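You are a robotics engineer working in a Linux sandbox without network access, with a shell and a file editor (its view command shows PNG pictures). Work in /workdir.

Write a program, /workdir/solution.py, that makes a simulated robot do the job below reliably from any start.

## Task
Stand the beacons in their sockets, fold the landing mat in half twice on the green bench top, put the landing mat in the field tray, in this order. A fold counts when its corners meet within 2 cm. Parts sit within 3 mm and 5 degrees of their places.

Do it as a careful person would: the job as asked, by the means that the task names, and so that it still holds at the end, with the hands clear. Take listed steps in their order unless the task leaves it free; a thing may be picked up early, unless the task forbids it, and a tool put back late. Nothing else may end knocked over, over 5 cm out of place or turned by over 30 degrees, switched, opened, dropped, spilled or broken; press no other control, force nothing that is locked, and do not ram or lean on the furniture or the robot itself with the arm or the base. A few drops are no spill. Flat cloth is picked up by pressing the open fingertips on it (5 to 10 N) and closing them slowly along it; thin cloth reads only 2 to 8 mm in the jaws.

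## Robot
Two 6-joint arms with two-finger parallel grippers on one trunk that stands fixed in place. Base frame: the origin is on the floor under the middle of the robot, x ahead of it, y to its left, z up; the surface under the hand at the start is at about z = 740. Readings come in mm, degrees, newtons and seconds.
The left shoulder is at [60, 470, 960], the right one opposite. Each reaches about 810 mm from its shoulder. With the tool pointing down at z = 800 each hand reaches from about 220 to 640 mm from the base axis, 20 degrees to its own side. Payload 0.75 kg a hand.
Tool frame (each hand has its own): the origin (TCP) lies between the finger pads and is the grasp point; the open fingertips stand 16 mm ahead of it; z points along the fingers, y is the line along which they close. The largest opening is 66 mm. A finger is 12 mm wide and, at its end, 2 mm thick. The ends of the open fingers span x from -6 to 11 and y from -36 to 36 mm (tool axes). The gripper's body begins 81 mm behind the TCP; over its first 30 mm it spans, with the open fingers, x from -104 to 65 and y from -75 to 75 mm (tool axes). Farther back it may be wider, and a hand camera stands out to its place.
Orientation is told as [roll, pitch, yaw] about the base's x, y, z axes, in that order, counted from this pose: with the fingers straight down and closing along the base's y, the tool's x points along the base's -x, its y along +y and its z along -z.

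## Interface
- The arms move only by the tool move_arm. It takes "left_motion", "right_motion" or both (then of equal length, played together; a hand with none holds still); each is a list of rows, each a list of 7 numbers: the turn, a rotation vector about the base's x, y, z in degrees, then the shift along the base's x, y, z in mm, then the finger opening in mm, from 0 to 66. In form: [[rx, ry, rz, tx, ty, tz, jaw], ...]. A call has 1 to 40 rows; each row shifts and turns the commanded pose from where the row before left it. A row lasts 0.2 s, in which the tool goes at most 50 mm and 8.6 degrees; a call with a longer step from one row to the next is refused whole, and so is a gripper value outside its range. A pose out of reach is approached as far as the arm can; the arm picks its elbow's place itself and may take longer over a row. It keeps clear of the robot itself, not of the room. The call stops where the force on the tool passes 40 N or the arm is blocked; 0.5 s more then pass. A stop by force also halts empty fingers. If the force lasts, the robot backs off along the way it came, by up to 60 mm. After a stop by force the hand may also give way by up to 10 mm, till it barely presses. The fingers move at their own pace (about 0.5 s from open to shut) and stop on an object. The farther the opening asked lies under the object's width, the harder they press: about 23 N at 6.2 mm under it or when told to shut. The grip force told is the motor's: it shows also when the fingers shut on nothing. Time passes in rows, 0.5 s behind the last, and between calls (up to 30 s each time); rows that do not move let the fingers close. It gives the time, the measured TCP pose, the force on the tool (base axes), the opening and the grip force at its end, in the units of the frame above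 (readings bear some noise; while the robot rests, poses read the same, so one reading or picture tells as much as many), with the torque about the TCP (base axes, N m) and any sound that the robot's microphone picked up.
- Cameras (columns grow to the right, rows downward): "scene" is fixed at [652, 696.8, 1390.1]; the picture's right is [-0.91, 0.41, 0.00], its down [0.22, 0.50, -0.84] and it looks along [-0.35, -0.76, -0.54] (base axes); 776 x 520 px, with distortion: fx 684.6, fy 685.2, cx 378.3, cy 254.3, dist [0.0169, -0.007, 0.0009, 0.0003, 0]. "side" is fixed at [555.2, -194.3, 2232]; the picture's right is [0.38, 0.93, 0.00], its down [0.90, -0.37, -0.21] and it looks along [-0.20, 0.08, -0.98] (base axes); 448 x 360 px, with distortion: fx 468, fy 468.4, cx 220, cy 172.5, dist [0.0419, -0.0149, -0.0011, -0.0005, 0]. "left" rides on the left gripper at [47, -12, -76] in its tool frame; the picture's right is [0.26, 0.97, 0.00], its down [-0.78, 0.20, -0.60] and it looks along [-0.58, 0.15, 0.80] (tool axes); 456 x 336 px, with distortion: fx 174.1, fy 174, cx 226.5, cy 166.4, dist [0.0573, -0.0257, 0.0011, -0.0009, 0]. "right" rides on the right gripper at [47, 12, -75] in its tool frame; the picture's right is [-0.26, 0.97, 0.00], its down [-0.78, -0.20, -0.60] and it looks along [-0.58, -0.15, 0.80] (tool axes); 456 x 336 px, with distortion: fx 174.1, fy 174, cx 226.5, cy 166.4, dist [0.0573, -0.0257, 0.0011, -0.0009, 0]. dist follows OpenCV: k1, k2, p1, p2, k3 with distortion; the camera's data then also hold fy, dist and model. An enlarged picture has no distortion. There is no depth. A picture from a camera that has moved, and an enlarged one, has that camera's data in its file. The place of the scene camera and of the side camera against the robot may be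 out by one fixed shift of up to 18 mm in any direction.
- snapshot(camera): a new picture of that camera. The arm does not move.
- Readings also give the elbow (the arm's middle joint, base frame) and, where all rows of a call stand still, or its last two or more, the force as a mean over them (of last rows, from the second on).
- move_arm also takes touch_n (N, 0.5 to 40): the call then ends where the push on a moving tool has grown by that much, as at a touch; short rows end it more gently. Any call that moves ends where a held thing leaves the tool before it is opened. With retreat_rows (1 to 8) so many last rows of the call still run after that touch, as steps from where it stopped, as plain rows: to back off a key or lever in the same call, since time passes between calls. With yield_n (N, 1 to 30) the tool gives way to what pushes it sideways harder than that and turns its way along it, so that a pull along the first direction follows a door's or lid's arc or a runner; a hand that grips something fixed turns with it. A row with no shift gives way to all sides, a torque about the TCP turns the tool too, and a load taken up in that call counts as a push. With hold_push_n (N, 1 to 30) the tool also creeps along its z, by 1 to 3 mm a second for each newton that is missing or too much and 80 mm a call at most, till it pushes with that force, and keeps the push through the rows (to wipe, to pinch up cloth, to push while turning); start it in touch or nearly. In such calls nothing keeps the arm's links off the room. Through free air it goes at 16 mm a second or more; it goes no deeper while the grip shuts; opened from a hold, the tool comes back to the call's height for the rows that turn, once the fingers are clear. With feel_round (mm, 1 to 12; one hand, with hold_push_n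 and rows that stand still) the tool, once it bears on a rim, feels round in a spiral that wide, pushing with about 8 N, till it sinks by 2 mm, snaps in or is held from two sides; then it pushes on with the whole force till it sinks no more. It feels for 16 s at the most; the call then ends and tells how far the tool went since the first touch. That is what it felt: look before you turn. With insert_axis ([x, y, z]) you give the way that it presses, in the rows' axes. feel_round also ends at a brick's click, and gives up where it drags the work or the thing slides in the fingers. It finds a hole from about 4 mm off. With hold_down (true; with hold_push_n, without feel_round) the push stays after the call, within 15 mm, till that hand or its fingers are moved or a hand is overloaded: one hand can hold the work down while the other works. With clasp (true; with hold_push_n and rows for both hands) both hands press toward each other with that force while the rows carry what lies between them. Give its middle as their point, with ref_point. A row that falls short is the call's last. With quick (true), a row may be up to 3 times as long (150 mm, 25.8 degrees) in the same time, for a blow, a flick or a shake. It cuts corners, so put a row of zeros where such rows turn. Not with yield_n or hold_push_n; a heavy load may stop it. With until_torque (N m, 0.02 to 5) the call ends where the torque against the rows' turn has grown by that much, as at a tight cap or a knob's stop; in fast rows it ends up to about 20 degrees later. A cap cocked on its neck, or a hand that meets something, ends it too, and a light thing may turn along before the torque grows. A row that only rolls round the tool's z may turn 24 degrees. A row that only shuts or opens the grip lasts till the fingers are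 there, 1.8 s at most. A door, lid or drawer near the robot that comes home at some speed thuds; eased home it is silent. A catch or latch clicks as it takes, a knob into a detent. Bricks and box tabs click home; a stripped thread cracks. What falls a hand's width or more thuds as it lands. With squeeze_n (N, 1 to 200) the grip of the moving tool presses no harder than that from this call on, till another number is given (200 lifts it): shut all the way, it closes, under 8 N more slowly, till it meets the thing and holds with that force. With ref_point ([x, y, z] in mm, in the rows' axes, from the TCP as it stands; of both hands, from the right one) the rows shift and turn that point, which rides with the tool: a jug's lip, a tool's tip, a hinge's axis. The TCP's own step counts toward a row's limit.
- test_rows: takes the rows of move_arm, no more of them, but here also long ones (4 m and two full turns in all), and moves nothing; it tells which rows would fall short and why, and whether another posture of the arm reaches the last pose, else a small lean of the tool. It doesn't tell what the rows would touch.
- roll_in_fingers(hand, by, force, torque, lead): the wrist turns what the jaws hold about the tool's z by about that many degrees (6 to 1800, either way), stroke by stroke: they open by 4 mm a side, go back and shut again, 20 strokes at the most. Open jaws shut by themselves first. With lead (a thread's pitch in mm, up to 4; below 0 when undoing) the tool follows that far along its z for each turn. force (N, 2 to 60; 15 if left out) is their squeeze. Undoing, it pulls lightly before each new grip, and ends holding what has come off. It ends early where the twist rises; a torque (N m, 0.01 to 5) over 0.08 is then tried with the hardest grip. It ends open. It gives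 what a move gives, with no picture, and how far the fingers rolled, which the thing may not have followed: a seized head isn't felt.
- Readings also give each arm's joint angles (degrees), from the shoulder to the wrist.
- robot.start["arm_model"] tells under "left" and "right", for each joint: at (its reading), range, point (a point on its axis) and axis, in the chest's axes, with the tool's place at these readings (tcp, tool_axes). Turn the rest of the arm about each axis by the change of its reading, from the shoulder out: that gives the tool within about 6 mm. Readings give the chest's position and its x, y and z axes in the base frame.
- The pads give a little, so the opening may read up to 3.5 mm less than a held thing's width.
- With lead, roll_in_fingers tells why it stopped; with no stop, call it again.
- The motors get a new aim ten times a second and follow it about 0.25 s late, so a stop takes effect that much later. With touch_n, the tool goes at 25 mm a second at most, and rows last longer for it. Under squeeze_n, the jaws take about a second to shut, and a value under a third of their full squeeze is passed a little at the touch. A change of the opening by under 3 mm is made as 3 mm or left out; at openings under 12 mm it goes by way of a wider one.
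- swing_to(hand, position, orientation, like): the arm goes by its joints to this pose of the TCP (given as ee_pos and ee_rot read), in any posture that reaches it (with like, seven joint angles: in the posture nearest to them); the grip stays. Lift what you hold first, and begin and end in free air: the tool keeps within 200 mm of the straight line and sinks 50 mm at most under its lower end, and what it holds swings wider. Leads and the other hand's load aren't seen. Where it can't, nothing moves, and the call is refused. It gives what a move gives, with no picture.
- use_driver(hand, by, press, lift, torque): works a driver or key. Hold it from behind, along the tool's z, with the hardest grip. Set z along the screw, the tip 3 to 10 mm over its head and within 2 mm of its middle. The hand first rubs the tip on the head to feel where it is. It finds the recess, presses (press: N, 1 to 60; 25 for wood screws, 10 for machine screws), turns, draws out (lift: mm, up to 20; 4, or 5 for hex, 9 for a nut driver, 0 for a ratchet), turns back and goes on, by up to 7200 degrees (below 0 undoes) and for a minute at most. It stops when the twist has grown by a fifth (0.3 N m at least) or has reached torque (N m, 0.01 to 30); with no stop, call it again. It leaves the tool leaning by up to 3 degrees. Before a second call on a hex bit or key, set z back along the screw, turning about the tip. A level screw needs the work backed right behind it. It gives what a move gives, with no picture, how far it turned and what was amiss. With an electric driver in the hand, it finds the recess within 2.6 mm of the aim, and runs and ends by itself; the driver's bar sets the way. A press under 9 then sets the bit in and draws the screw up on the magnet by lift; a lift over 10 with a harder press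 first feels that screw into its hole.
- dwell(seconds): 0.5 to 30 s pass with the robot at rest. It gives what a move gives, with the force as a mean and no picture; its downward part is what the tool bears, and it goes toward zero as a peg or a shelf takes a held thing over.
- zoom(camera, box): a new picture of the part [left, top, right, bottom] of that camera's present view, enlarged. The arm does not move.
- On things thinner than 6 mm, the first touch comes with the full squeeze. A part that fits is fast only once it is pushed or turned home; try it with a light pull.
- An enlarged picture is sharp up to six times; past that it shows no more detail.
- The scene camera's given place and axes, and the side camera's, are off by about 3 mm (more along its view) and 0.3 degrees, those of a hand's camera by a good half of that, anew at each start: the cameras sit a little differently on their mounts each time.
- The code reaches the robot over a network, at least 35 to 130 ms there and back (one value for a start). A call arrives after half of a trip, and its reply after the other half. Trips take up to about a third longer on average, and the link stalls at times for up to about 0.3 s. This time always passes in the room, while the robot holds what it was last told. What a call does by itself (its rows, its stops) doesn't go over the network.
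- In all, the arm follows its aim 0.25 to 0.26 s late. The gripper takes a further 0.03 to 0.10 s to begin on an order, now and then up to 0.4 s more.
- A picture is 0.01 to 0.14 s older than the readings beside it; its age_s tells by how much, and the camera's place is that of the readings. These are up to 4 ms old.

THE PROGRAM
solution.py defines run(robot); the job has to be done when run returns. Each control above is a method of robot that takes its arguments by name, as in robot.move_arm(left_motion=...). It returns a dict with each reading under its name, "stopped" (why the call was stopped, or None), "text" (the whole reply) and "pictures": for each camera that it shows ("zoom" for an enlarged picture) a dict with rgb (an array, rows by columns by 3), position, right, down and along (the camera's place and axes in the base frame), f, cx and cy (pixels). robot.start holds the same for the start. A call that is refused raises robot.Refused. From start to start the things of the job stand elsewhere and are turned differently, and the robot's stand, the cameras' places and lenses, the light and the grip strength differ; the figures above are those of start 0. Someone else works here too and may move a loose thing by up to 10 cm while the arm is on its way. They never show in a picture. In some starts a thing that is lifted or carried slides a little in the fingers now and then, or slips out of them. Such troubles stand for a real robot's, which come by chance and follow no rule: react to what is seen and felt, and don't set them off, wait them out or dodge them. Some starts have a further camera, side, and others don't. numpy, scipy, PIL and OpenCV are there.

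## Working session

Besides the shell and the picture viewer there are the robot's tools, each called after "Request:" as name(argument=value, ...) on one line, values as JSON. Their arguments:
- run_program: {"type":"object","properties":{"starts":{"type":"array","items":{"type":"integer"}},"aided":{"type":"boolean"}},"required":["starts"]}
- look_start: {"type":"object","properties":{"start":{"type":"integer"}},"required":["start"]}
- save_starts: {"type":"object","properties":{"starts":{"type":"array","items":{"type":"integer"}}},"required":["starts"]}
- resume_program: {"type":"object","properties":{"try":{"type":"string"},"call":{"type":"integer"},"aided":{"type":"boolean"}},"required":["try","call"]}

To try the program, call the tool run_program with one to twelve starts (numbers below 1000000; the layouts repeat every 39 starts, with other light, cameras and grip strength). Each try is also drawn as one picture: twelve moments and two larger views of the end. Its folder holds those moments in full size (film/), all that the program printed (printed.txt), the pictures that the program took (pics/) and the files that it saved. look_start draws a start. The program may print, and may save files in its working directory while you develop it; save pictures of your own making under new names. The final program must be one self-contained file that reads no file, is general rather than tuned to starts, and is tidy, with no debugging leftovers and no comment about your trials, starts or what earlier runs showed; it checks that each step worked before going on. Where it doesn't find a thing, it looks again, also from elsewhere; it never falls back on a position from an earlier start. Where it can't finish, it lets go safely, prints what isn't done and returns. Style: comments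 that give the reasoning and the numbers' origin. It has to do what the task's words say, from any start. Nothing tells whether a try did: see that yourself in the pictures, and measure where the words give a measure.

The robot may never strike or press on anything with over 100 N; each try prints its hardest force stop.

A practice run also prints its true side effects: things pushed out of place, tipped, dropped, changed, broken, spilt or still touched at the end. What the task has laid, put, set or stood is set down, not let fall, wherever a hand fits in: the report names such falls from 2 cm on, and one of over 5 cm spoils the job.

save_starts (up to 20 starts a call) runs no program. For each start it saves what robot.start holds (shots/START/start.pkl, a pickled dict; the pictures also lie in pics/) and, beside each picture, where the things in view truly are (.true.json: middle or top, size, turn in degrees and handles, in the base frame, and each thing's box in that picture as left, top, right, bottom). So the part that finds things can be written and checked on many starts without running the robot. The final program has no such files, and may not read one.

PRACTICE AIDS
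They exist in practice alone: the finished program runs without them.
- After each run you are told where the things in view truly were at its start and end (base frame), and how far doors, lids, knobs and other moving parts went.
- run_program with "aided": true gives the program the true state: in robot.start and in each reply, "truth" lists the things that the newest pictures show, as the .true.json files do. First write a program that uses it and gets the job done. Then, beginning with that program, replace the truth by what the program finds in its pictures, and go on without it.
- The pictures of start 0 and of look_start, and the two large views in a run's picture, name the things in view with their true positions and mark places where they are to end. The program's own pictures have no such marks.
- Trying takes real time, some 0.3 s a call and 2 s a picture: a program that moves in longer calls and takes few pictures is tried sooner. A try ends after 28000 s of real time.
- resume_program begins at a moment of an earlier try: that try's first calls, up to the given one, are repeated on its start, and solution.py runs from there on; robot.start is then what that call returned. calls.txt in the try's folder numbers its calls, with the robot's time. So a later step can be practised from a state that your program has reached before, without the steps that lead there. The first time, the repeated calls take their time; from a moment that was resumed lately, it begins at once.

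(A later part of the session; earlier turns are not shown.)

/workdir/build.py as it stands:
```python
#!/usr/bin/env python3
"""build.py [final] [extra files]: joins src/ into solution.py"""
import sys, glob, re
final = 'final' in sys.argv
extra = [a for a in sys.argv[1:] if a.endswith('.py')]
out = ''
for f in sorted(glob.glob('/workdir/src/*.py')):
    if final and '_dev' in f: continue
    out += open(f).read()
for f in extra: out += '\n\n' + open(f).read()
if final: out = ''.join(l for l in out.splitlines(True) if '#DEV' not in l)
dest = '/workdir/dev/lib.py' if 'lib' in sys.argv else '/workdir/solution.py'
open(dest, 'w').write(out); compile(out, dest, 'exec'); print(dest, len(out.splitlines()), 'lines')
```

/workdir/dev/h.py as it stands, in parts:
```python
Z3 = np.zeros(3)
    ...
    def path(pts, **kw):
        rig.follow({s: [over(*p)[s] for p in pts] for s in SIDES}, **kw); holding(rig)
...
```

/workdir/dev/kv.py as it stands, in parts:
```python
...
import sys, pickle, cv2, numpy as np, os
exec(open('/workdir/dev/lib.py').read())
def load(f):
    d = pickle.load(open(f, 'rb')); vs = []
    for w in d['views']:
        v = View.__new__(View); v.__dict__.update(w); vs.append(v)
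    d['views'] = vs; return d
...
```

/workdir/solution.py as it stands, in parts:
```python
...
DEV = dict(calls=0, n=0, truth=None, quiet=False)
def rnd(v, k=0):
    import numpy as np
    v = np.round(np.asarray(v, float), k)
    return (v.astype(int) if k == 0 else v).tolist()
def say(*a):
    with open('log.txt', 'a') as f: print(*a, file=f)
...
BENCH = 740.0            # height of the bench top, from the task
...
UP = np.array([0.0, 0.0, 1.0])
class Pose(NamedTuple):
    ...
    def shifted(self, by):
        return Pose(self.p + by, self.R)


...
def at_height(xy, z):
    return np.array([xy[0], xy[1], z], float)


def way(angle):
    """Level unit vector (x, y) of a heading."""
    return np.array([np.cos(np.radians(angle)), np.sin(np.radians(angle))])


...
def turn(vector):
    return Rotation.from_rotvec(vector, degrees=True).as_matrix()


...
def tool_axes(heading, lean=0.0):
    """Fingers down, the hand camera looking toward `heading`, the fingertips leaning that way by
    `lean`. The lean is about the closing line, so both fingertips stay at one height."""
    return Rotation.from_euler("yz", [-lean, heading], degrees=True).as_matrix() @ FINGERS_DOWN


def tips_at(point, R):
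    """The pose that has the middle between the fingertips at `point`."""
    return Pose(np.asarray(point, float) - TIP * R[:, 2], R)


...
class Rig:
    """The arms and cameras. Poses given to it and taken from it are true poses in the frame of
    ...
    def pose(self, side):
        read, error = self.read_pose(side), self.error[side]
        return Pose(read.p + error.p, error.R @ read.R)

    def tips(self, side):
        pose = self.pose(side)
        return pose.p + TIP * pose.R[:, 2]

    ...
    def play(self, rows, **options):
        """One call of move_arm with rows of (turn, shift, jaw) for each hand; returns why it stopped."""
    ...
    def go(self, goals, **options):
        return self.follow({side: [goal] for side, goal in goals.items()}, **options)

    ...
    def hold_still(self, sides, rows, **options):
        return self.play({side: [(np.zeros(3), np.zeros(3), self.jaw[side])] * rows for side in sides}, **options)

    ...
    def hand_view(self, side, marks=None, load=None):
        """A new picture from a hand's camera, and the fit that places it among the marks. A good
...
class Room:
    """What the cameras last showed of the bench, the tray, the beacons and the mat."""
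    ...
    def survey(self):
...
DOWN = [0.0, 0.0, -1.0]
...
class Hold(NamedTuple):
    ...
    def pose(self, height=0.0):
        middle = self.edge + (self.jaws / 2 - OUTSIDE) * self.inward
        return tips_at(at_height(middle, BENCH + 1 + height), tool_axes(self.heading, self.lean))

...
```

Request:
run_program(starts=[77,116,155], aided=true)

```text
start 77: the program ran to its end; ended at 212 s after 161 calls; force stops 18, the hardest at 53 N; side effects: none; picture: runs/021_start77/film.png
truly, at the start (base frame, mm): landing beacon middle [330.0, -351.0, 769.0], turned -96.0 degrees; landing beacon middle [505.0, -340.0, 769.0], turned -62.0 degrees; landing beacon middle [472.0, -124.0, 769.0], turned 8.0 degrees; landing mat middle [395.0, 24.0, 746.0], its own corners [[238.0, 198.0, 740.0], [202.0, -137.0, 752.0], [521.0, 8.0, 741.0], [595.0, 154.0, 740.0]], 81% lying open; green bench top top [548.0, -220.0, 740.0], turned -90.0 degrees; field tray top [426.0, -545.0, 744.0], turned -90.0 degrees; field tray middle [399.0, -545.0, 754.0], turned -90.0 degrees
truly, at the end (base frame, mm): landing beacon middle [330.0, -351.0, 769.0], turned -96.0 degrees; landing beacon middle [505.0, -340.0, 769.0], turned -62.0 degrees; landing beacon middle [472.0, -124.0, 769.0], turned 8.0 degrees; landing mat middle [395.0, 24.0, 746.0], its own corners [[238.0, 198.0, 740.0], [202.0, -137.0, 752.0], [521.0, 8.0, 741.0], [595.0, 154.0, 740.0]], 81% lying open; green bench top top [548.0, -220.0, 740.0], turned -90.0 degrees; field tray top [426.0, -545.0, 744.0], turned -90.0 degrees; two-way radio middle [763.0, 300.0, 832.0], turned -94.0 degrees; field tray middle [399.0, -545.0, 754.0], turned -90.0 degrees; pen middle [740.0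, 604.0, 815.0], turned 33.0 degrees; pen middle [764.0, 592.0, 815.0], turned 95.0 degrees; pen pot middle [763.0, 621.0, 789.0], turned -86.0 degrees; pencil middle [792.0, 607.0, 829.0], turned 154.0 degrees; marker pen middle [764.0, 637.0, 811.0], turned 21.0 degrees

start 116: the program ran to its end; ended at 204 s after 161 calls; force stops 21, the hardest at 58 N; side effects: none; picture: runs/021_start116/film.png
truly, at the start (base frame, mm): landing beacon middle [330.0, -351.0, 769.0], turned -96.0 degrees; landing beacon middle [505.0, -340.0, 769.0], turned -62.0 degrees; landing beacon middle [472.0, -124.0, 769.0], turned 8.0 degrees; landing mat middle [395.0, 24.0, 746.0], its own corners [[238.0, 198.0, 740.0], [202.0, -137.0, 752.0], [521.0, 8.0, 741.0], [595.0, 154.0, 740.0]], 81% lying open; green bench top top [548.0, -220.0, 740.0], turned -90.0 degrees; field tray top [426.0, -545.0, 744.0], turned -90.0 degrees; field tray middle [399.0, -545.0, 754.0], turned -90.0 degrees; pencil middle [735.0, 634.0, 829.0], turned -25.0 degrees; pen middle [740.0, 604.0, 815.0], turned 33.0 degrees; red spares box lid flap middle [398.0, 865.0, 741.0], turned to 0.0 degrees (shut 90.0, open 0.0); pen middle [764.0, 592.0, 815.0], turned 95.0 degrees; marker pen middle [764.0, 637.0, 811.0], turned 21.0 degrees; pen pot middle [763.0, 621.0, 789.0], turned -86.0 degrees; pencil middle [792.0, 607.0, 829.0], turned 154.0 degrees; pen middle [787.0, 636.0, 815.0], turned -148.0 degrees
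truly, at the end (base frame, mm): landing beacon middle [330.0, -351.0, 769.0], turned -96.0 degrees; landing beacon middle [505.0, -340.0, 769.0], turned -62.0 degrees; landing beacon middle [472.0, -124.0, 769.0], turned 8.0 degrees; landing mat middle [395.0, 24.0, 746.0], its own corners [[238.0, 198.0, 740.0], [202.0, -137.0, 752.0], [521.0, 8.0, 741.0], [595.0, 154.0, 740.0]], 81% lying open; green bench top top [548.0, -220.0, 740.0], turned -90.0 degrees; field tray top [426.0, -545.0, 744.0], turned -90.0 degrees; two-way radio middle [763.0, 300.0, 832.0], turned -94.0 degrees; field tray middle [399.0, -545.0, 754.0], turned -90.0 degrees; pen middle [740.0, 604.0, 815.0], turned 33.0 degrees; pen middle [764.0, 592.0, 815.0], turned 95.0 degrees; pencil middle [735.0, 634.0, 829.0], turned -25.0 degrees; pen pot middle [763.0, 621.0, 789.0], turned -86.0 degrees; pencil middle [792.0, 607.0, 829.0], turned 154.0 degrees; marker pen middle [764.0, 637.0, 811.0], turned 21.0 degrees; pen middle [787.0, 636.0, 815.0], turned -148.0 degrees
truly, parts that move: red spares box lid flap turns from 90 (shut) to 0 (open) degrees: 0 at the start, 0 to 0 on the way, 0 at the end

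start 155: the program ran to its end; ended at 211 s after 161 calls; force stops 18, the hardest at 53 N; side effects: none; picture: runs/021_start155/film.png
truly, at the start (base frame, mm): landing beacon middle [330.0, -351.0, 769.0], turned -96.0 degrees; landing beacon middle [505.0, -340.0, 769.0], turned -62.0 degrees; landing beacon middle [472.0, -124.0, 769.0], turned 8.0 degrees; landing mat middle [395.0, 24.0, 746.0], its own corners [[238.0, 198.0, 740.0], [202.0, -137.0, 752.0], [521.0, 8.0, 741.0], [595.0, 154.0, 740.0]], 81% lying open; green bench top top [548.0, -220.0, 740.0], turned -90.0 degrees; field tray top [426.0, -545.0, 744.0], turned -90.0 degrees; pencil middle [735.0, 634.0, 829.0], turned -25.0 degrees; pen middle [740.0, 604.0, 815.0], turned 33.0 degrees; field tray middle [399.0, -545.0, 754.0], turned -90.0 degrees; red spares box lid flap middle [398.0, 865.0, 741.0], turned to 0.0 degrees (shut 90.0, open 0.0); pen middle [764.0, 592.0, 815.0], turned 95.0 degrees; marker pen middle [764.0, 637.0, 811.0], turned 21.0 degrees; pen pot middle [763.0, 621.0, 789.0], turned -86.0 degrees; pencil middle [792.0, 607.0, 829.0], turned 154.0 degrees; pen middle [787.0, 636.0, 815.0], turned -148.0 degrees
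truly, at the end (base frame, mm): landing beacon middle [330.0, -351.0, 769.0], turned -96.0 degrees; landing beacon middle [505.0, -340.0, 769.0], turned -62.0 degrees; landing beacon middle [472.0, -124.0, 769.0], turned 8.0 degrees; landing mat middle [395.0, 24.0, 746.0], its own corners [[238.0, 198.0, 740.0], [202.0, -137.0, 752.0], [521.0, 8.0, 741.0], [595.0, 154.0, 740.0]], 81% lying open; green bench top top [548.0, -220.0, 740.0], turned -90.0 degrees; field tray top [426.0, -545.0, 744.0], turned -90.0 degrees; two-way radio middle [763.0, 300.0, 832.0], turned -94.0 degrees; field tray middle [399.0, -545.0, 754.0], turned -90.0 degrees; pen middle [740.0, 604.0, 815.0], turned 33.0 degrees; pen middle [764.0, 592.0, 815.0], turned 95.0 degrees; pen pot middle [763.0, 621.0, 789.0], turned -86.0 degrees; pencil middle [735.0, 634.0, 829.0], turned -25.0 degrees; pencil middle [792.0, 607.0, 829.0], turned 154.0 degrees; marker pen middle [764.0, 637.0, 811.0], turned 21.0 degrees; pen middle [787.0, 636.0, 815.0], turned -148.0 degrees
truly, parts that move: red spares box lid flap turns from 90 (shut) to 0 (open) degrees: 0 at the start, 0 to 0 on the way, 0 at the end
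```

```bash
cd /workdir; for s in 77 116 155; do echo "== $s"; grep -E "^(LEVEL|REFUSED)|  fit" runs/021_start$s/log.txt | tr -d ' ' | sed 's/LEVEL//' | cut -c1-140; done; grep -m3 "stopped in" runs/021_start77/log.txt | cut -c1-400
```

```text
== 77
fitd1scene[0.1,0.3,-0.0][-7,10,1]sd[0.2,0.3,0.1,5,3,3]400/495
fitd2left[-5.0,0.7,7.0][-3,8,1]sd[0.2,0.2,0.5,4,3,3]172/302
fitd3left[0.5,0.3,-0.2][-1,1,-1]sd[0.3,0.5,0.7,3,3,3]90/189
-90plain10464[-4.3,-4.1]T[0.17,-0.08]Fz13.3z1.0
-90plain1046-4[4.4,4.4]T[0.12,0.82]Fz24.4z1.3
-90yield10464[-3.5,-3.1,-3.1,-3.0,-3.0]T[0.13,-0.19,-0.26,-0.16,-0.26]Fz13.8z0.3
-90yield1046-4[4.3,1.1,1.0,0.8,-0.2]T[-0.09,-0.14,0.36,0.76,0.4]Fz15.8z-0.9
-90re18464[-3.7,-3.3,-3.3,-3.3,-3.3]T[0.13,-0.22,-0.49,-0.46,-0.35]Fz22.3z0.5
-90re1846-4[4.6,4.7,4.8,5.8,6.8]T[0.1,0.18,0.16,0.2,0.17]Fz5.3z2.5
-90re28464[-4.5,-4.0,-3.4,-3.1,-2.6]T[0.16,-0.41,-0.35,-0.41,-0.36]Fz9.9z0.2
-90re2846-4[4.1,4.5,5.0,6.2,7.5]T[0.12,0.2,0.18,0.2,0.21]Fz4.9z2.8
-90re20644[-4.5,-3.8,-3.4,-3.1,-2.8]T[0.21,-0.53,-0.74,-0.48,-0.47]Fz24.9z0.7
-90re2064-4[4.2,4.4,4.6,5.2,5.7]T[0.1,0.31,0.19,0.16,0.13]Fz4.1z3.1
fitd4left[0.4,0.0,-0.9][1,1,2]sd[0.8,0.4,0.5,3,3,3]29/70
fitd5left[-0.3,0.2,0.9][-1,0,4]sd[0.9,0.3,0.6,4,3,1]33/45
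0plain10464[-4.1,-4.2]T[-0.09,-0.33]Fz11.7z6.6
0plain1046-4[3.6,3.2]T[-0.09,0.4]Fz13.9z7.7
0yield10464[-4.6,-3.9,-3.9,-3.9,-3.9]T[-0.07,-0.21,-0.26,-0.21,-0.23]Fz13.5z6.8
0yield1046-4[3.5,2.9,2.6,2.6,2.6]T[-0.11,0.13,0.24,0.29,0.2]Fz12.7z7.3
0re18464[-4.5,-4.5,-4.6,-4.6,-4.6]T[-0.07,-0.49,-0.57,-0.63,-0.63]Fz21.3z6.8
0re1846-4[3.4,3.0,2.8,2.7,2.7]T[-0.12,0.6,0.33,0.37,0.32]Fz20.6z7.1
0re28464[-4.6,-4.6,-4.8,-4.9,-5.2]T[-0.04,-0.13,-0.8,-0.93,-0.82]Fz30.8z6.8
0re2846-4[3.7,3.7,3.4,3.2,3.2]T[-0.1,0.33,0.46,0.42,0.5]Fz31.7z7.7
0re20644[-4.5,-4.5,-4.5,-4.5,-4.5]T[-0.1,-0.67,-0.68,-0.71,-0.69]Fz21.7z7.6
0re2064-4[3.8,3.6,3.6,3.6,3.6]T[-0.15,0.79,0.62,0.59,0.62]Fz21.6z8.1
== 116
fitd1scene[-0.2,-0.1,-0.0][2,-7,-8]sd[0.3,0.3,0.2,6,6,6]358/475
fitd2left[-4.6,1.4,6.4][8,-2,6]sd[0.2,0.4,0.5,3,3,3]146/316
fitd3left[0.8,0.1,0.3][0,1,-2]sd[0.3,0.4,0.6,3,3,3]107/217
-90plain10464[-3.9,-3.8]T[0.15,-0.09]Fz14.3z4.5
-90plain1046-4[4.2,4.2]T[0.11,0.18]Fz9.9z5.5
-90yield10464[-4.2,-3.5,-3.5,-3.5,-3.4]T[0.17,-0.16,-0.13,-0.28,-0.19]Fz15.7z4.4
-90yield1046-4[4.4,1.5,1.0,0.9,0.9]T[0.1,-0.16,0.1,0.12,0.32]Fz14.7z4.1
-90re18464[-4.3,-3.9,-3.4,-3.0,-2.5]T[0.18,-0.4,-0.29,-0.23,-0.2]Fz22.8z4.2
-90re1846-4[4.2,4.4,4.6,5.1,5.6]T[0.1,0.33,0.21,0.3,0.3]Fz8.2z6.1
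-90re28464[-3.8,-3.5,-2.9,-1.0,0.8]T[0.18,-0.36,-0.36,-0.39,0.15]Fz5.4z3.7
-90re2846-4[3.4,3.6,3.9,4.3,4.9]T[0.07,0.32,0.07,0.07,0.21]Fz5.9z5.9
-90re20644[-4.3,-4.0,-2.6,-0.4,1.6]T[0.1,-0.43,-0.44,1.32,1.06]Fz20.8z4.6
-90re2064-4[4.2,4.4,4.6,5.0,5.5]T[0.1,0.25,0.29,0.39,0.41]Fz9.5z7.0
fitd4left_BAD[-1.0,-0.2,-0.4][0,-2,1]sd[1.0,1.2,1.0,3,3,4]15/22
fitd5left_BAD[0.0,0.0,0.0][0,0,0]sd[1.5,1.5,1.5,4,4,4]0/9
0plain10464[-4.3,-4.2]T[0.02,-0.27]Fz13.0z4.6
0plain1046-4[3.9,3.8]T[0.01,0.39]Fz11.4z5.5
0yield10464[-4.5,-3.9,-3.9,-3.8,-3.6]T[0.06,-0.13,-0.33,-0.2,-0.22]Fz12.4z4.8
0yield1046-4[3.8,3.0,3.0,3.0,3.0]T[-0.09,0.04,0.2,0.28,0.27]Fz13.1z5.1
0re18464[-4.2,-4.5,-4.5,-4.5,-4.5]T[-0.01,-0.44,-0.63,-0.51,-0.57]Fz20.4z4.7
0re1846-4[3.6,3.4,3.4,3.4,3.4]T[-0.12,0.59,0.45,0.44,0.46]Fz20.9z4.9
0re28464[-4.6,-4.7,-4.9,-4.9,-4.9]T[-0.07,-0.16,-0.92,-0.97,-0.88]Fz31.7z5.0
0re2846-4[4.0,3.5,2.8,2.0,1.6]T[-0.13,0.32,0.49,0.54,0.4]Fz30.9z4.0
0re20644[-4.4,-4.5,-4.5,-4.5,-4.5]T[-0.04,-0.63,-0.86,-0.87,-0.73]Fz22.5z5.8
0re2064-4[3.8,3.6,3.6,3.6,3.6]T[-0.12,0.85,0.72,0.66,0.67]Fz21.5z5.5
== 155
fitd1scene[0.0,0.2,-0.5][-4,14,3]sd[0.2,0.2,0.1,3,2,5]335/468
fitd2left[-4.8,1.1,7.9][-5,7,5]sd[0.2,0.3,0.4,2,2,2]147/277
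fitd3left[0.8,-0.0,0.2][0,1,-1]sd[0.3,0.5,0.5,3,3,2]87/190
-90plain10464[-4.2,-4.0]T[0.15,-0.05]Fz15.1z4.6
-90plain1046-4[4.4,4.5]T[0.08,0.53]Fz19.9z5.3
-90yield10464[-4.0,-2.9,-2.9,-2.8,-2.8]T[0.18,-0.26,-0.18,-0.13,-0.14]Fz14.0z4.0
-90yield1046-4[4.1,1.0,0.9,0.6,0.5]T[0.13,-0.16,0.27,0.28,0.41]Fz16.0z3.8
-90re18464[-4.1,-3.5,-3.4,-3.4,-3.4]T[0.15,-0.24,-0.49,-0.48,-0.28]Fz21.3z4.4
-90re1846-4[4.2,4.3,4.5,4.9,5.4]T[0.09,0.16,0.12,0.1,0.26]Fz9.1z5.8
-90re28464[-4.4,-4.1,-3.9,-2.9,-1.4]T[0.1,-0.38,-0.36,-0.3,0.02]Fz-0.6z3.7
-90re2846-4[3.6,3.6,4.0,4.2,5.2]T[0.03,0.1,0.19,0.12,-0.02]Fz1.7z6.0
-90re20644[-4.4,-3.8,-3.6,-3.6,-3.6]T[0.18,-0.46,-0.56,-0.78,-0.48]Fz22.9z5.0
-90re2064-4[4.6,4.2,4.4,4.6,5.1]T[0.02,0.15,0.16,0.14,0.2]Fz5.0z6.5
fitd4left[-1.1,-0.6,-0.7][-1,-2,1]sd[0.6,0.3,0.9,3,2,1]35/65
fitd5left[0.2,0.2,-0.8][1,1,-2]sd[0.9,0.3,0.6,4,3,1]28/43
0plain10464[-4.3,-4.2]T[0.12,-0.14]Fz10.8z3.6
0plain1046-4[3.7,3.5]T[-0.11,0.48]Fz10.9z5.3
0yield10464[-4.6,-4.0,-3.9,-3.9,-3.9]T[-0.0,-0.13,-0.29,-0.19,-0.17]Fz12.8z3.6
0yield1046-4[3.8,3.1,3.1,3.1,2.8]T[-0.12,0.05,0.19,0.33,0.12]Fz10.6z5.0
0re18464[-4.8,-5.0,-5.0,-5.0,-5.0]T[-0.04,-0.5,-0.58,-0.59,-0.62]Fz21.1z3.8
0re1846-4[3.8,3.3,3.1,3.0,3.0]T[-0.16,0.63,0.29,0.35,0.45]Fz20.5z4.9
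0re28464[-4.6,-4.6,-4.8,-4.8,-4.8]T[0.07,-0.25,-0.83,-0.94,-0.81]Fz30.5z3.6
0re2846-4[4.0,3.5,3.0,2.6,2.3]T[-0.11,0.22,0.39,0.39,0.47]Fz29.3z4.3
0re20644[-4.6,-4.9,-4.9,-4.9,-4.9]T[-0.11,-0.7,-0.79,-0.78,-0.82]Fz23.5z4.5
0re2064-4[3.9,3.7,3.7,3.7,3.7]T[0.04,0.84,0.57,0.56,0.55]Fz23.4z5.6
  TEXT 13 rows: left joints allow a turn about the tool's z of: [120.0, -220.0] / stops so far: 1, the hardest at 50 N / stopped in row 6 (left hand): the force on the tool passed its limit at 50 N (the readings are from after the stop); the commanded pose is now the measured one
 47 t=61 l [329.7,317.7,757.2] [4.7,-0.7,-90.2] F[-2,-2,6] o46.6 g2 hold_push_n stopped in row 6 (left hand): the force on the tool passed its limit at 50 N (the readings are from after the  
 48 t=62 l [329.5,317.7,757.2] [4.8,-0.8,-90.2] F[-3,0,6] o46.4 g1 hold_push_n stopped in row 4 (left hand): the force on the tool passed its limit at 47 N (the readings are from after the  
```

```bash
cd /workdir
cat > dev/e15.py <<'EOF'
def job(robot):
    DEV['quiet'] = True
    rig = Rig(robot); room = Room(rig); room.survey()
    s = 'left'; lev = lambda: np.degrees(np.arcsin(rig.pose(s).R[2, 1]))
    tq = lambda: np.array(rig.readings[s + '_torque']) @ rig.pose(s).R[:, 0]
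    for point, heading, lean in (((330, 320), -90, 0), ((520, 300), 0, 0), ((400, 310), -135, 20)):
        R0 = tool_axes(heading, lean); base = tips_at(at_height(point, BENCH), R0); ax = at_height(-way(heading), 0)
        rig.go({s: base.shifted(80 * UP)}, step=48.0, jaws={s: 46}); rig.hand_view(s, room.marks); rig.go({s: base.shifted(30 * UP)}); rig.hand_view(s, room.marks)
        for method, F, op in (('step', 7, 46), ('until', 7, 46)):
            for k in (1, -1):
                for h, tilt in ((26, 6), (20, 5), (14, 4), (11, 3.5)): rig.go({s: tips_at(at_height(point, BENCH + h), turn(k * tilt * ax) @ R0)}, jaws={s: op})
                rig.hold_still([s], 2); out = [lev()]; T = [tq()]; Fz = []
                rig.hold_still([s], 13, hold_push_n=F, insert_axis=DOWN); out.append(lev()); T.append(tq())
                try:
                    if method == 'step':
                        for j in range(10):
                            rig.play({s: [(-k * 1.0 * ax, Z3, op)] + [(Z3, Z3, op)] * 2}, hold_push_n=F, insert_axis=DOWN, ref_point=list(map(float, rig.tips(s) - rig.pose(s).p))); out.append(lev()); T.append(tq()); Fz.append(rig.readings[s + '_force'][2])
                    else:
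                        for j in range(2):
                            why = rig.play({s: [(-k * 0.4 * ax, Z3, op)] * 20}, hold_push_n=F, insert_axis=DOWN, until_torque=0.2); out.append(lev()); T.append(tq()); Fz.append(rig.readings[s + '_force'][2])
                            say('LEVEL   ', (why or '')[:150])
                            if not why: break
                except robot.Refused as e: say('REFUSED', e)
                say('LEVEL', heading, method, rnd(out, 1), 'T', rnd(np.array(T) * 100), 'Fz', rnd(Fz))
                rig.go({s: base.shifted(45 * UP)})
EOF
./build.py dev/h.py dev/e15.py && python3 -m py_compile solution.py && echo built
```

```text
/workdir/solution.py 1382 lines
built
```

Request:
run_program(starts=[77,116], aided=true)

```text
start 77: the program ran to its end; ended at 240 s after 173 calls; force stops 0; side effects: none; picture: runs/022_start77/film.png
truly, at the start (base frame, mm): landing beacon middle [330.0, -351.0, 769.0], turned -96.0 degrees; landing beacon middle [505.0, -340.0, 769.0], turned -62.0 degrees; landing beacon middle [472.0, -124.0, 769.0], turned 8.0 degrees; landing mat middle [395.0, 24.0, 746.0], its own corners [[238.0, 198.0, 740.0], [202.0, -137.0, 752.0], [521.0, 8.0, 741.0], [595.0, 154.0, 740.0]], 81% lying open; green bench top top [548.0, -220.0, 740.0], turned -90.0 degrees; field tray top [426.0, -545.0, 744.0], turned -90.0 degrees; field tray middle [399.0, -545.0, 754.0], turned -90.0 degrees
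truly, at the end (base frame, mm): landing beacon middle [330.0, -351.0, 769.0], turned -96.0 degrees; landing beacon middle [505.0, -340.0, 769.0], turned -62.0 degrees; landing beacon middle [472.0, -124.0, 769.0], turned 8.0 degrees; landing mat middle [395.0, 24.0, 746.0], its own corners [[238.0, 198.0, 740.0], [202.0, -137.0, 752.0], [521.0, 8.0, 741.0], [595.0, 154.0, 740.0]], 81% lying open; green bench top top [548.0, -220.0, 740.0], turned -90.0 degrees; field tray top [426.0, -545.0, 744.0], turned -90.0 degrees; field tray middle [399.0, -545.0, 754.0], turned -90.0 degrees; two-way radio middle [763.0, 300.0, 832.0], turned -94.0 degrees

start 116: the program ran to its end; ended at 226 s after 172 calls; force stops 0; side effects: none; picture: runs/022_start116/film.png
truly, at the start (base frame, mm): landing beacon middle [330.0, -351.0, 769.0], turned -96.0 degrees; landing beacon middle [505.0, -340.0, 769.0], turned -62.0 degrees; landing beacon middle [472.0, -124.0, 769.0], turned 8.0 degrees; landing mat middle [395.0, 24.0, 746.0], its own corners [[238.0, 198.0, 740.0], [202.0, -137.0, 752.0], [521.0, 8.0, 741.0], [595.0, 154.0, 740.0]], 81% lying open; green bench top top [548.0, -220.0, 740.0], turned -90.0 degrees; field tray top [426.0, -545.0, 744.0], turned -90.0 degrees; field tray middle [399.0, -545.0, 754.0], turned -90.0 degrees; pencil middle [735.0, 634.0, 829.0], turned -25.0 degrees; pen middle [740.0, 604.0, 815.0], turned 33.0 degrees; red spares box lid flap middle [398.0, 865.0, 741.0], turned to 0.0 degrees (shut 90.0, open 0.0); pen middle [764.0, 592.0, 815.0], turned 95.0 degrees; marker pen middle [764.0, 637.0, 811.0], turned 21.0 degrees; pen pot middle [763.0, 621.0, 789.0], turned -86.0 degrees; pencil middle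 [792.0, 607.0, 829.0], turned 154.0 degrees; pen middle [787.0, 636.0, 815.0], turned -148.0 degrees
truly, at the end (base frame, mm): landing beacon middle [330.0, -351.0, 769.0], turned -96.0 degrees; landing beacon middle [505.0, -340.0, 769.0], turned -62.0 degrees; landing beacon middle [472.0, -124.0, 769.0], turned 8.0 degrees; landing mat middle [395.0, 24.0, 746.0], its own corners [[238.0, 198.0, 740.0], [202.0, -137.0, 752.0], [521.0, 8.0, 741.0], [595.0, 154.0, 740.0]], 81% lying open; green bench top top [548.0, -220.0, 740.0], turned -90.0 degrees; field tray top [426.0, -545.0, 744.0], turned -90.0 degrees; field tray middle [399.0, -545.0, 754.0], turned -90.0 degrees; two-way radio middle [763.0, 300.0, 832.0], turned -94.0 degrees; pen middle [740.0, 604.0, 815.0], turned 33.0 degrees
truly, parts that move: red spares box lid flap turns from 90 (shut) to 0 (open) degrees: 0 at the start, 0 to 0 on the way, 0 at the end
```

```bash
cd /workdir; for s in 77 116; do echo "== $s"; grep -E "^(LEVEL|REFUSED)|  fit" runs/022_start$s/log.txt | sed 's/LEVEL//; s/, /,/g' | cut -c1-200; done
```

```text
== 77
  fit d1 scene [0.1,0.3,-0.0] [-7,10,1] sd[0.2,0.3,0.1,5,3,3] 399/494
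  fit d2 left [-4.9,0.7,6.9] [-2,8,1] sd[0.2,0.2,0.5,4,3,3] 169/307
  fit d3 left [0.5,0.4,-0.5] [-1,1,-1] sd[0.3,0.4,0.7,3,3,3] 87/191
 -90 step [-3.6,-3.6,-2.9,-1.5,-0.5,0.2,1.2,2.1,3.5,4.5,5.4,6.5] T [8,-19,-22,-16,-17,63,53,44,55,55,53,53] Fz [11,12,13,13,12,10,13,12,13,12]
 -90 step [3.3,3.3,2.3,1.9,0.5,-0.5,-1.4,-2.2,-3.1,-4.4,-5.3,-6.1] T [-12,75,2,33,-3,-25,-32,-39,-23,-38,-40,-44] Fz [4,18,5,9,10,14,9,11,11,11]
    stopped in row 11 (left hand): the torque grew by the amount asked; the commanded pose is now the measured one
    stopped in row 4 (left hand): the torque grew by the amount asked; the commanded pose is now the measured one
 -90 until [-3.2,-2.9,0.4,0.8] T [14,-24,-2,5] Fz [2,6]
    stopped in row 13 (left hand): the torque grew by the amount asked; the commanded pose is now the measured one
    
 -90 until [3.1,3.1,-1.3,-8.2] T [-4,63,0,-40] Fz [8,10]
  fit d4 left [0.4,0.1,-0.5] [1,1,2] sd[0.8,0.4,0.5,3,3,3] 33/71
  fit d5 left [-0.3,0.2,0.9] [-1,-1,4] sd[0.9,0.3,0.6,4,3,1] 33/46
 0 step [-3.6,-3.5,-2.4,-1.4,-0.3,0.3,1.3,2.3,3.3,4.3,5.3,6.4] T [10,-17,-8,-12,-7,-11,23,30,33,32,35,33] Fz [9,10,9,9,10,10,11,10,10,10]
 0 step [3.2,3.2,2.3,1.4,0.6,-0.2,-1.6,-2.4,-3.5,-4.5,-5.4,-6.7] T [-2,28,27,19,-41,-44,-47,-41,-34,-41,-42,-23] Fz [14,10,12,12,12,12,11,12,12,10]
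    stopped in row 15 (left hand): the torque grew by the amount asked; the commanded pose is now the measured one
    
 0 until [-3.7,-3.6,1.8,8.9] T [4,-17,22,36] Fz [4,10]
    stopped in row 9 (left hand): the torque grew by the amount asked; the commanded pose is now the measured one
    stopped in row 4 (left hand): the torque grew by the amount asked; the commanded pose is now the measured one
 0 until [3.4,3.4,0.9,0.5] T [-2,27,5,-1] Fz [1,4]
  fit d6 left [-0.3,-0.4,1.1] [2,2,2] sd[0.2,0.2,0.3,2,1,1] 149/286
  fit d7 left [0.2,-0.3,-0.0] [-1,1,0] sd[0.4,0.3,0.5,3,2,2] 104/211
 -135 step [-3.1,-2.8,-2.2,-1.4,-0.2,0.5,1.5,2.4,3.4,4.0,5.3,6.2] T [19,-29,-10,-3,-7,44,51,54,53,52,52,49] Fz [13,10,12,11,12,11,13,12,13,12]
 -135 step [3.6,3.4,2.9,1.4,0.6,0.2,-0.9,-1.8,-2.9,-3.7,-4.9,-5.7] T [-5,15,4,3,11,-34,-34,-34,-31,-35,-35,-31] Fz [10,10,11,11,11,10,10,10,10,12]
    stopped in row 12 (left hand): the torque grew by the amount asked; the commanded pose is now the measured one
    stopped in row 4 (left hand): the torque grew by the amount asked; the commanded pose is now the measured one
 -135 until [-3.1,-2.7,0.7,0.8] T [14,-9,-16,-9] Fz [0,2]
    stopped in row 12 (left hand): the torque grew by the amount asked; the commanded pose is now the measured one
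    
 -135 until [3.4,3.2,-0.6,-7.3] T [-3,12,-29,-39] Fz [3,11]
== 116
  fit d1 scene [-0.2,-0.1,-0.0] [2,-7,-8] sd[0.3,0.3,0.2,6,6,6] 360/476
  fit d2 left [-4.6,1.4,7.5] [2,-3,6] sd[0.2,0.4,0.4,2,2,2] 155/293
  fit d3 left [0.9,-0.2,0.1] [1,1,-1] sd[0.3,0.4,0.6,3,3,2] 111/225
 -90 step [-3.6,-3.5,-2.5,-1.6,-0.6,0.3,1.4,2.4,3.5,4.8,5.8,6.7] T [21,-11,-35,-15,36,51,43,52,61,59,51,49] Fz [11,10,11,10,11,13,14,13,12,10]
 -90 step [3.4,3.1,2.3,0.9,0.2,-1.0,-1.8,-3.0,-3.9,-4.9,-5.8,-6.9] T [-14,15,60,-1,20,-33,-35,-29,-41,-37,-38,-39] Fz [20,6,15,11,13,10,12,10,11,13]
    stopped in row 10 (left hand): the torque grew by the amount asked; the commanded pose is now the measured one
    stopped in row 4 (left hand): the torque grew by the amount asked; the commanded pose is now the measured one
 -90 until [-3.0,-2.8,-0.3,-0.0] T [19,-11,-15,-13] Fz [1,1]
    stopped in row 14 (left hand): the torque grew by the amount asked; the commanded pose is now the measured one
    
 -90 until [3.5,3.0,-1.9,-8.9] T [-13,24,-14,-47] Fz [2,11]
  fit d4 left_BAD [-0.8,-0.0,-0.3] [0,-2,1] sd[1.1,1.5,1.4,4,3,4] 11/20
  fit d5 left_BAD [0.0,0.0,0.0] [0,0,0] sd[1.5,1.5,1.5,4,4,4] 0/5
 0 step [-3.4,-3.3,-2.7,-1.6,-0.6,0.4,1.4,2.3,3.2,4.3,5.4,6.5] T [2,-16,-7,-15,-6,-5,-9,32,40,30,39,38] Fz [7,12,10,9,11,10,11,8,10,11]
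 0 step [3.3,3.3,2.6,1.6,0.8,-0.2,-1.3,-2.5,-3.6,-4.3,-5.7,-6.4] T [-11,25,18,17,-46,-50,-45,-45,-38,-44,-41,-43] Fz [13,11,11,12,12,11,11,12,11,11]
    stopped in row 17 (left hand): the torque grew by the amount asked; the commanded pose is now the measured one
    stopped in row 5 (left hand): the torque grew by the amount asked; the commanded pose is now the measured one
 0 until [-3.6,-3.6,2.2,3.2] T [-4,-14,8,23] Fz [1,4]
    stopped in row 8 (left hand): the torque grew by the amount asked; the commanded pose is now the measured one
    stopped in row 4 (left hand): the torque grew by the amount asked; the commanded pose is now the measured one
 0 until [3.3,3.2,1.0,0.4] T [-4,29,-1,-4] Fz [4,4]
  fit d6 left [-0.9,-0.9,0.6] [2,-2,3] sd[0.4,0.3,0.4,3,1,2] 157/282
  fit d7 left [0.4,0.1,-0.1] [0,-1,0] sd[0.5,0.3,0.5,3,2,2] 99/210
 -135 step [-3.1,-2.8,-2.4,-1.3,-0.1,0.6,1.1,2.3,3.3,4.3,5.3,6.6] T [16,-31,-11,-20,-8,47,39,53,49,52,48,32] Fz [13,8,12,11,11,13,12,10,12,11]
 -135 step [3.6,3.3,2.4,1.4,0.4,-0.3,-1.4,-2.1,-3.2,-4.2,-5.2,-5.9] T [-15,25,1,6,-20,-35,-37,-37,-35,-39,-41,-37] Fz [11,11,12,10,11,10,10,13,11,10]
    stopped in row 13 (left hand): the torque grew by the amount asked; the commanded pose is now the measured one
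    stopped in row 3 (left hand): the torque grew by the amount asked; the commanded pose is now the measured one
 -135 until [-3.5,-3.2,0.8,0.9] T [10,-26,12,-16] Fz [6,1]
    
 -135 until [3.3,3.1,-3.5] T [-16,23,-39] Fz [10]
```

```bash
cd /workdir && cat > /tmp/t.py <<'EOF'
import glob, sys
sys.path.insert(0,'/workdir/dev')
from kv import *
for s in (52,57,51,39,44,49,68,60,48):
    f=lambda t: load(glob.glob(f'/workdir/runs/020_start{s}/k*_{t}.pkl')[0])
    L,B,A,F=f('laid'),f('F1before'),f('F1above'),f('fold1')
    o=[]
    for i,side in enumerate(('left','right')):
        tip=B['tips'][side]-[0,0,740]
        o.append('laid %-14s before %-14s above %-14s after %-14s low moved %-10s'%tuple(str(rnd(v)).replace(', ',',') for v in (L['own'][i]-L['tips'][side]+[0,0,740],B['own'][i]-tip,A['own'][i]-tip,F['own'][i]-tip,(F['own'][3-i]-B['own'][3-i])[:2])))
    print(s,'L',o[0]); print('   R',o[1])
EOF
python3 /tmp/t.py; python3 dev/kv.py 4 440 0,1 $(for s in 52 44 49 68; do ls runs/020_start$s/k*_F1before.pkl runs/020_start$s/k*_F1above.pkl; done) && echo ok
```

```text
52 L laid [1,12,-4]      before [0,11,-3]      above [0,19,-2]      after [0,19,-2]      low moved [-3,5]    
   R laid [-1,-13,12]    before [3,-13,12]     above [16,-15,-1]    after [16,-15,-1]    low moved [-3,-2]   
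57 L laid [-4,8,-1]      before [-5,9,-2]      above [-9,15,5]      after [-9,15,5]      low moved [-3,4]    
   R laid [3,-20,18]     before [5,-20,19]     above [18,-27,5]     after [18,-26,5]     low moved [-1,-1]   
51 L laid [-7,7,-2]      before [-5,7,-2]      above [0,17,1]       after [0,17,1]       low moved [-1,1]    
   R laid [2,-11,-5]     before [4,-11,-4]     above [-1,-17,2]     after [-1,-17,2]     low moved [-7,-4]   
39 L laid [3,19,7]       before [-1,17,6]      above [5,25,1]       after [1,29,2]       low moved [-8,8]    
   R laid [0,-14,1]      before [4,-15,-1]     above [1,-21,-5]     after [-5,-26,-6]    low moved [0,-3]    
44 L laid [-13,13,-1]    before [-10,14,-1]    above [-16,21,1]     after [-16,22,1]     low moved [-1,1]    
   R laid [1,-19,-2]     before [2,-17,-4]     above [0,-20,1]      after [0,-20,2]      low moved [-1,-1]   
49 L laid [-4,13,5]      before [-5,12,6]      above [5,15,-1]      after [5,16,-1]      low moved [0,1]     
   R laid [0,-13,1]      before [4,-13,0]      above [-13,-23,-1]   after [-16,-25,-2]   low moved [-1,-3]   
68 L laid [-9,17,-9]     before [-7,19,-8]     above [-15,26,-5]    after [-17,28,-5]    low moved [-6,2]    
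   R laid [2,-11,20]     before [3,-12,20]     above [26,-11,-2]    after [26,-11,-3]    low moved [-1,0]    
60 L laid [1,8,2]        before [-5,7,2]       above [-13,13,-2]    after [-13,13,-2]    low moved [0,-1]    
   R laid [4,-15,-1]     before [9,-14,-1]     above [-9,-24,0]     after [-10,-24,0]    low moved [0,-1]    
48 L laid [-15,17,-2]    before [-13,20,-2]    above [1,16,12]      after [1,16,12]      low moved [-1,1]    
   R laid [-3,-19,-4]    before [-1,-18,-4]    above [16,-16,3]     after [16,-16,3]     low moved [0,0]     
ok
```

View /workdir/view/a.png

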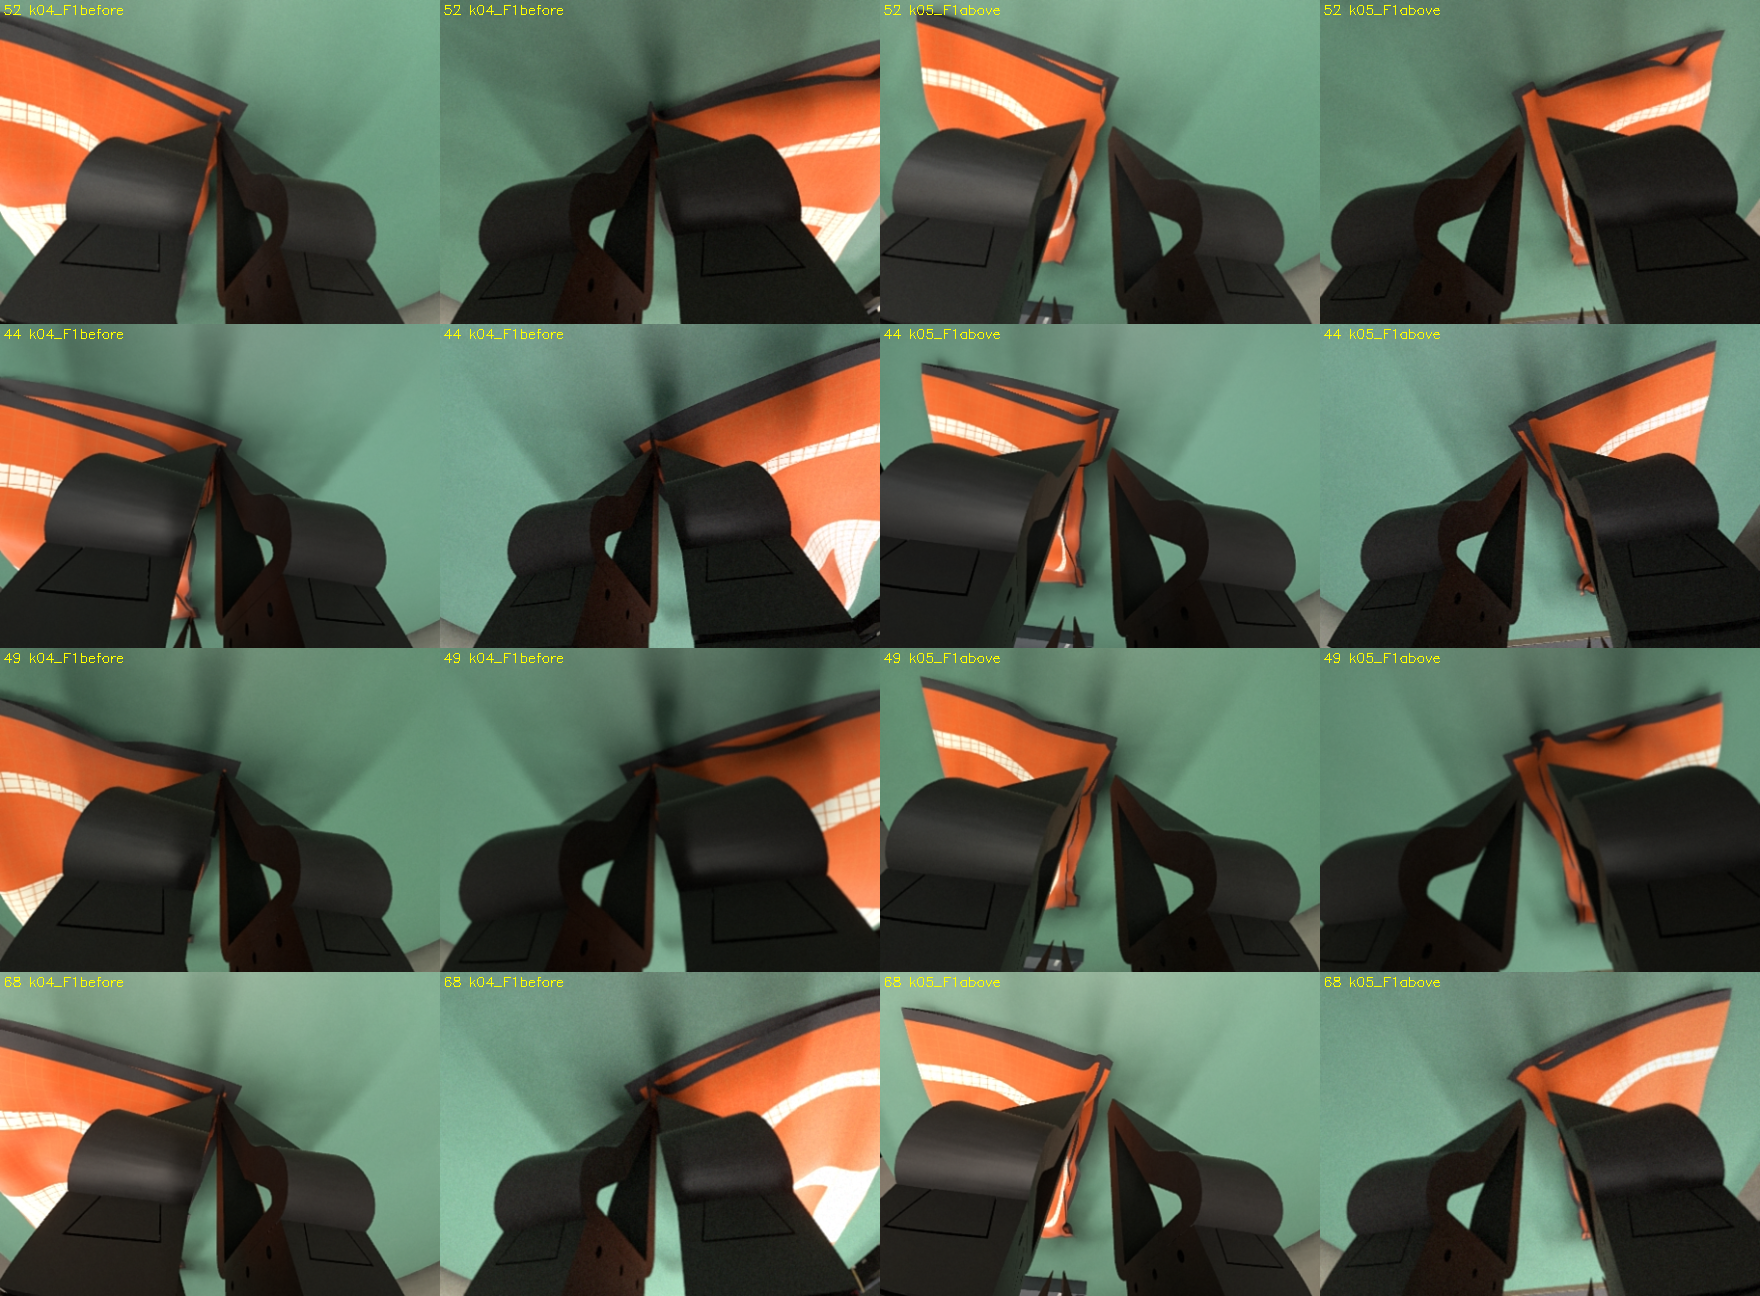

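```bash
cd /workdir && for s in 52 57 51 39 44 49 68 60 48; do echo -n "$s: "; grep -E "^AIM" runs/020_start$s/log.txt | awk '{printf "%s%s%s%s ", $2,substr($3,1,1),$5,$6}'; echo; done; grep -E "^(HANG|TOUCH|LAID)" runs/020_start{57,68,48,60}/log.txt | cut -c10-; python3 - <<'EOF'
import json,glob
f=sorted(glob.glob('/workdir/shots/*/pics/*.true.json'))[0]; d=json.load(open(f)); d=d['things'] if isinstance(d,dict) else d
print([m for m in d if m['name']=='landing mat'][0])
EOF
```

```text
52: F1l[-3,0] F1r[0,-6] F1l[-3,1] F1r[-1,-5] F2lNone F2r[5,-4] F2lNone F2r[6,-4] 
57: F1l[7,3] F1r[4,1] F1l[6,-1] F1r[-1,1] 
51: F1l[19,8] F1r[3,5] F1l[14,6] F1r[0,4] 
39: F1l[4,-5] F1r[5,2] F1l[2,-11] F1r[-1,0] F2lNone F2r[-7,8] F2lNone F2r[7,-7] 
44: F1l[9,5] F1r[-5,0] F1l[7,0] F1r[-5,1] 
49: F1l[10,-6] F1r[-7,1] F1l[7,-7] F1r[-6,2] 
68: F1l[8,-4] F1r[-5,0] F1l[7,-7] F1r[-6,-2] 
60: F1l[22,16] F1r[2,7] F1l[18,18] F1r[-2,7] 
48: F1l[28,3] F1r[0,1] F1l[19,-2] F1r[-1,1] 
start57/log.txt:HANG [[620, 247, 385], [613, -102, 388], [690, -53, 87], [633, 234, 68]] 293
start57/log.txt:TOUCH [[598, -78, 49], [654, 151, 18]] 238
start57/log.txt:LAID [[463, -96, 11], [461, 231, 12]] spacing 327
start68/log.txt:HANG [[619, 258, 372], [610, -100, 383], [659, -75, 77], [612, 244, 74]] 322
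start68/log.txt:TOUCH [[634, -48, 42], [640, 214, 12]] 263
start68/log.txt:LAID [[460, -66, 0], [441, 258, 0]] spacing 324
start48/log.txt:HANG [[613, 256, 383], [623, -92, 389], [650, -68, 111], [616, 267, 128]] 337
start48/log.txt:TOUCH [[609, -84, 2], [606, 269, 0]] 353
start48/log.txt:LAID [[448, -56, 5], [396, 294, 0]] spacing 353
start60/log.txt:HANG [[424, 241, 309], [428, -80, 315], [491, -88, 50], [432, 238, 22]] 333
start60/log.txt:TOUCH [[530, -80, 0], [501, 188, 14]] 270
start60/log.txt:LAID [[402, -103, 3], [396, 195, 41]] spacing 300
{'name': 'landing mat', 'centre': [437.0, 200.0, 746.0], 'corners': [[235.0, 317.0, 740.0], [302.0, -12.0, 751.0], [626.0, 161.0, 756.0], [589.0, 385.0, 740.0]], 'top_z': 774.0, 'own_corners': [[235.0, 317.0, 740.0], [302.0, -12.0, 751.0], [563.0, 222.0, 741.0], [589.0, 385.0, 740.0]], 'lies_open': 0.82, 'box': [205, 14, 420, 195]}
```

```bash
cd /workdir && python3 dev/kv.py 5 360 0 $(for s in 51 48 60 57 39; do ls runs/020_start$s/k02_F1look.pkl; done) && cp view/a.png view/b.png && python3 dev/kv.py 5 360 1 $(for s in 51 48 60 57 39; do ls runs/020_start$s/k01_laid.pkl; done) && python3 -c "
import cv2,numpy as np
cv2.imwrite('view/a.png',np.vstack([cv2.imread('view/a.png'),cv2.imread('view/b.png')]))" && echo ok
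```

```text
ok
```

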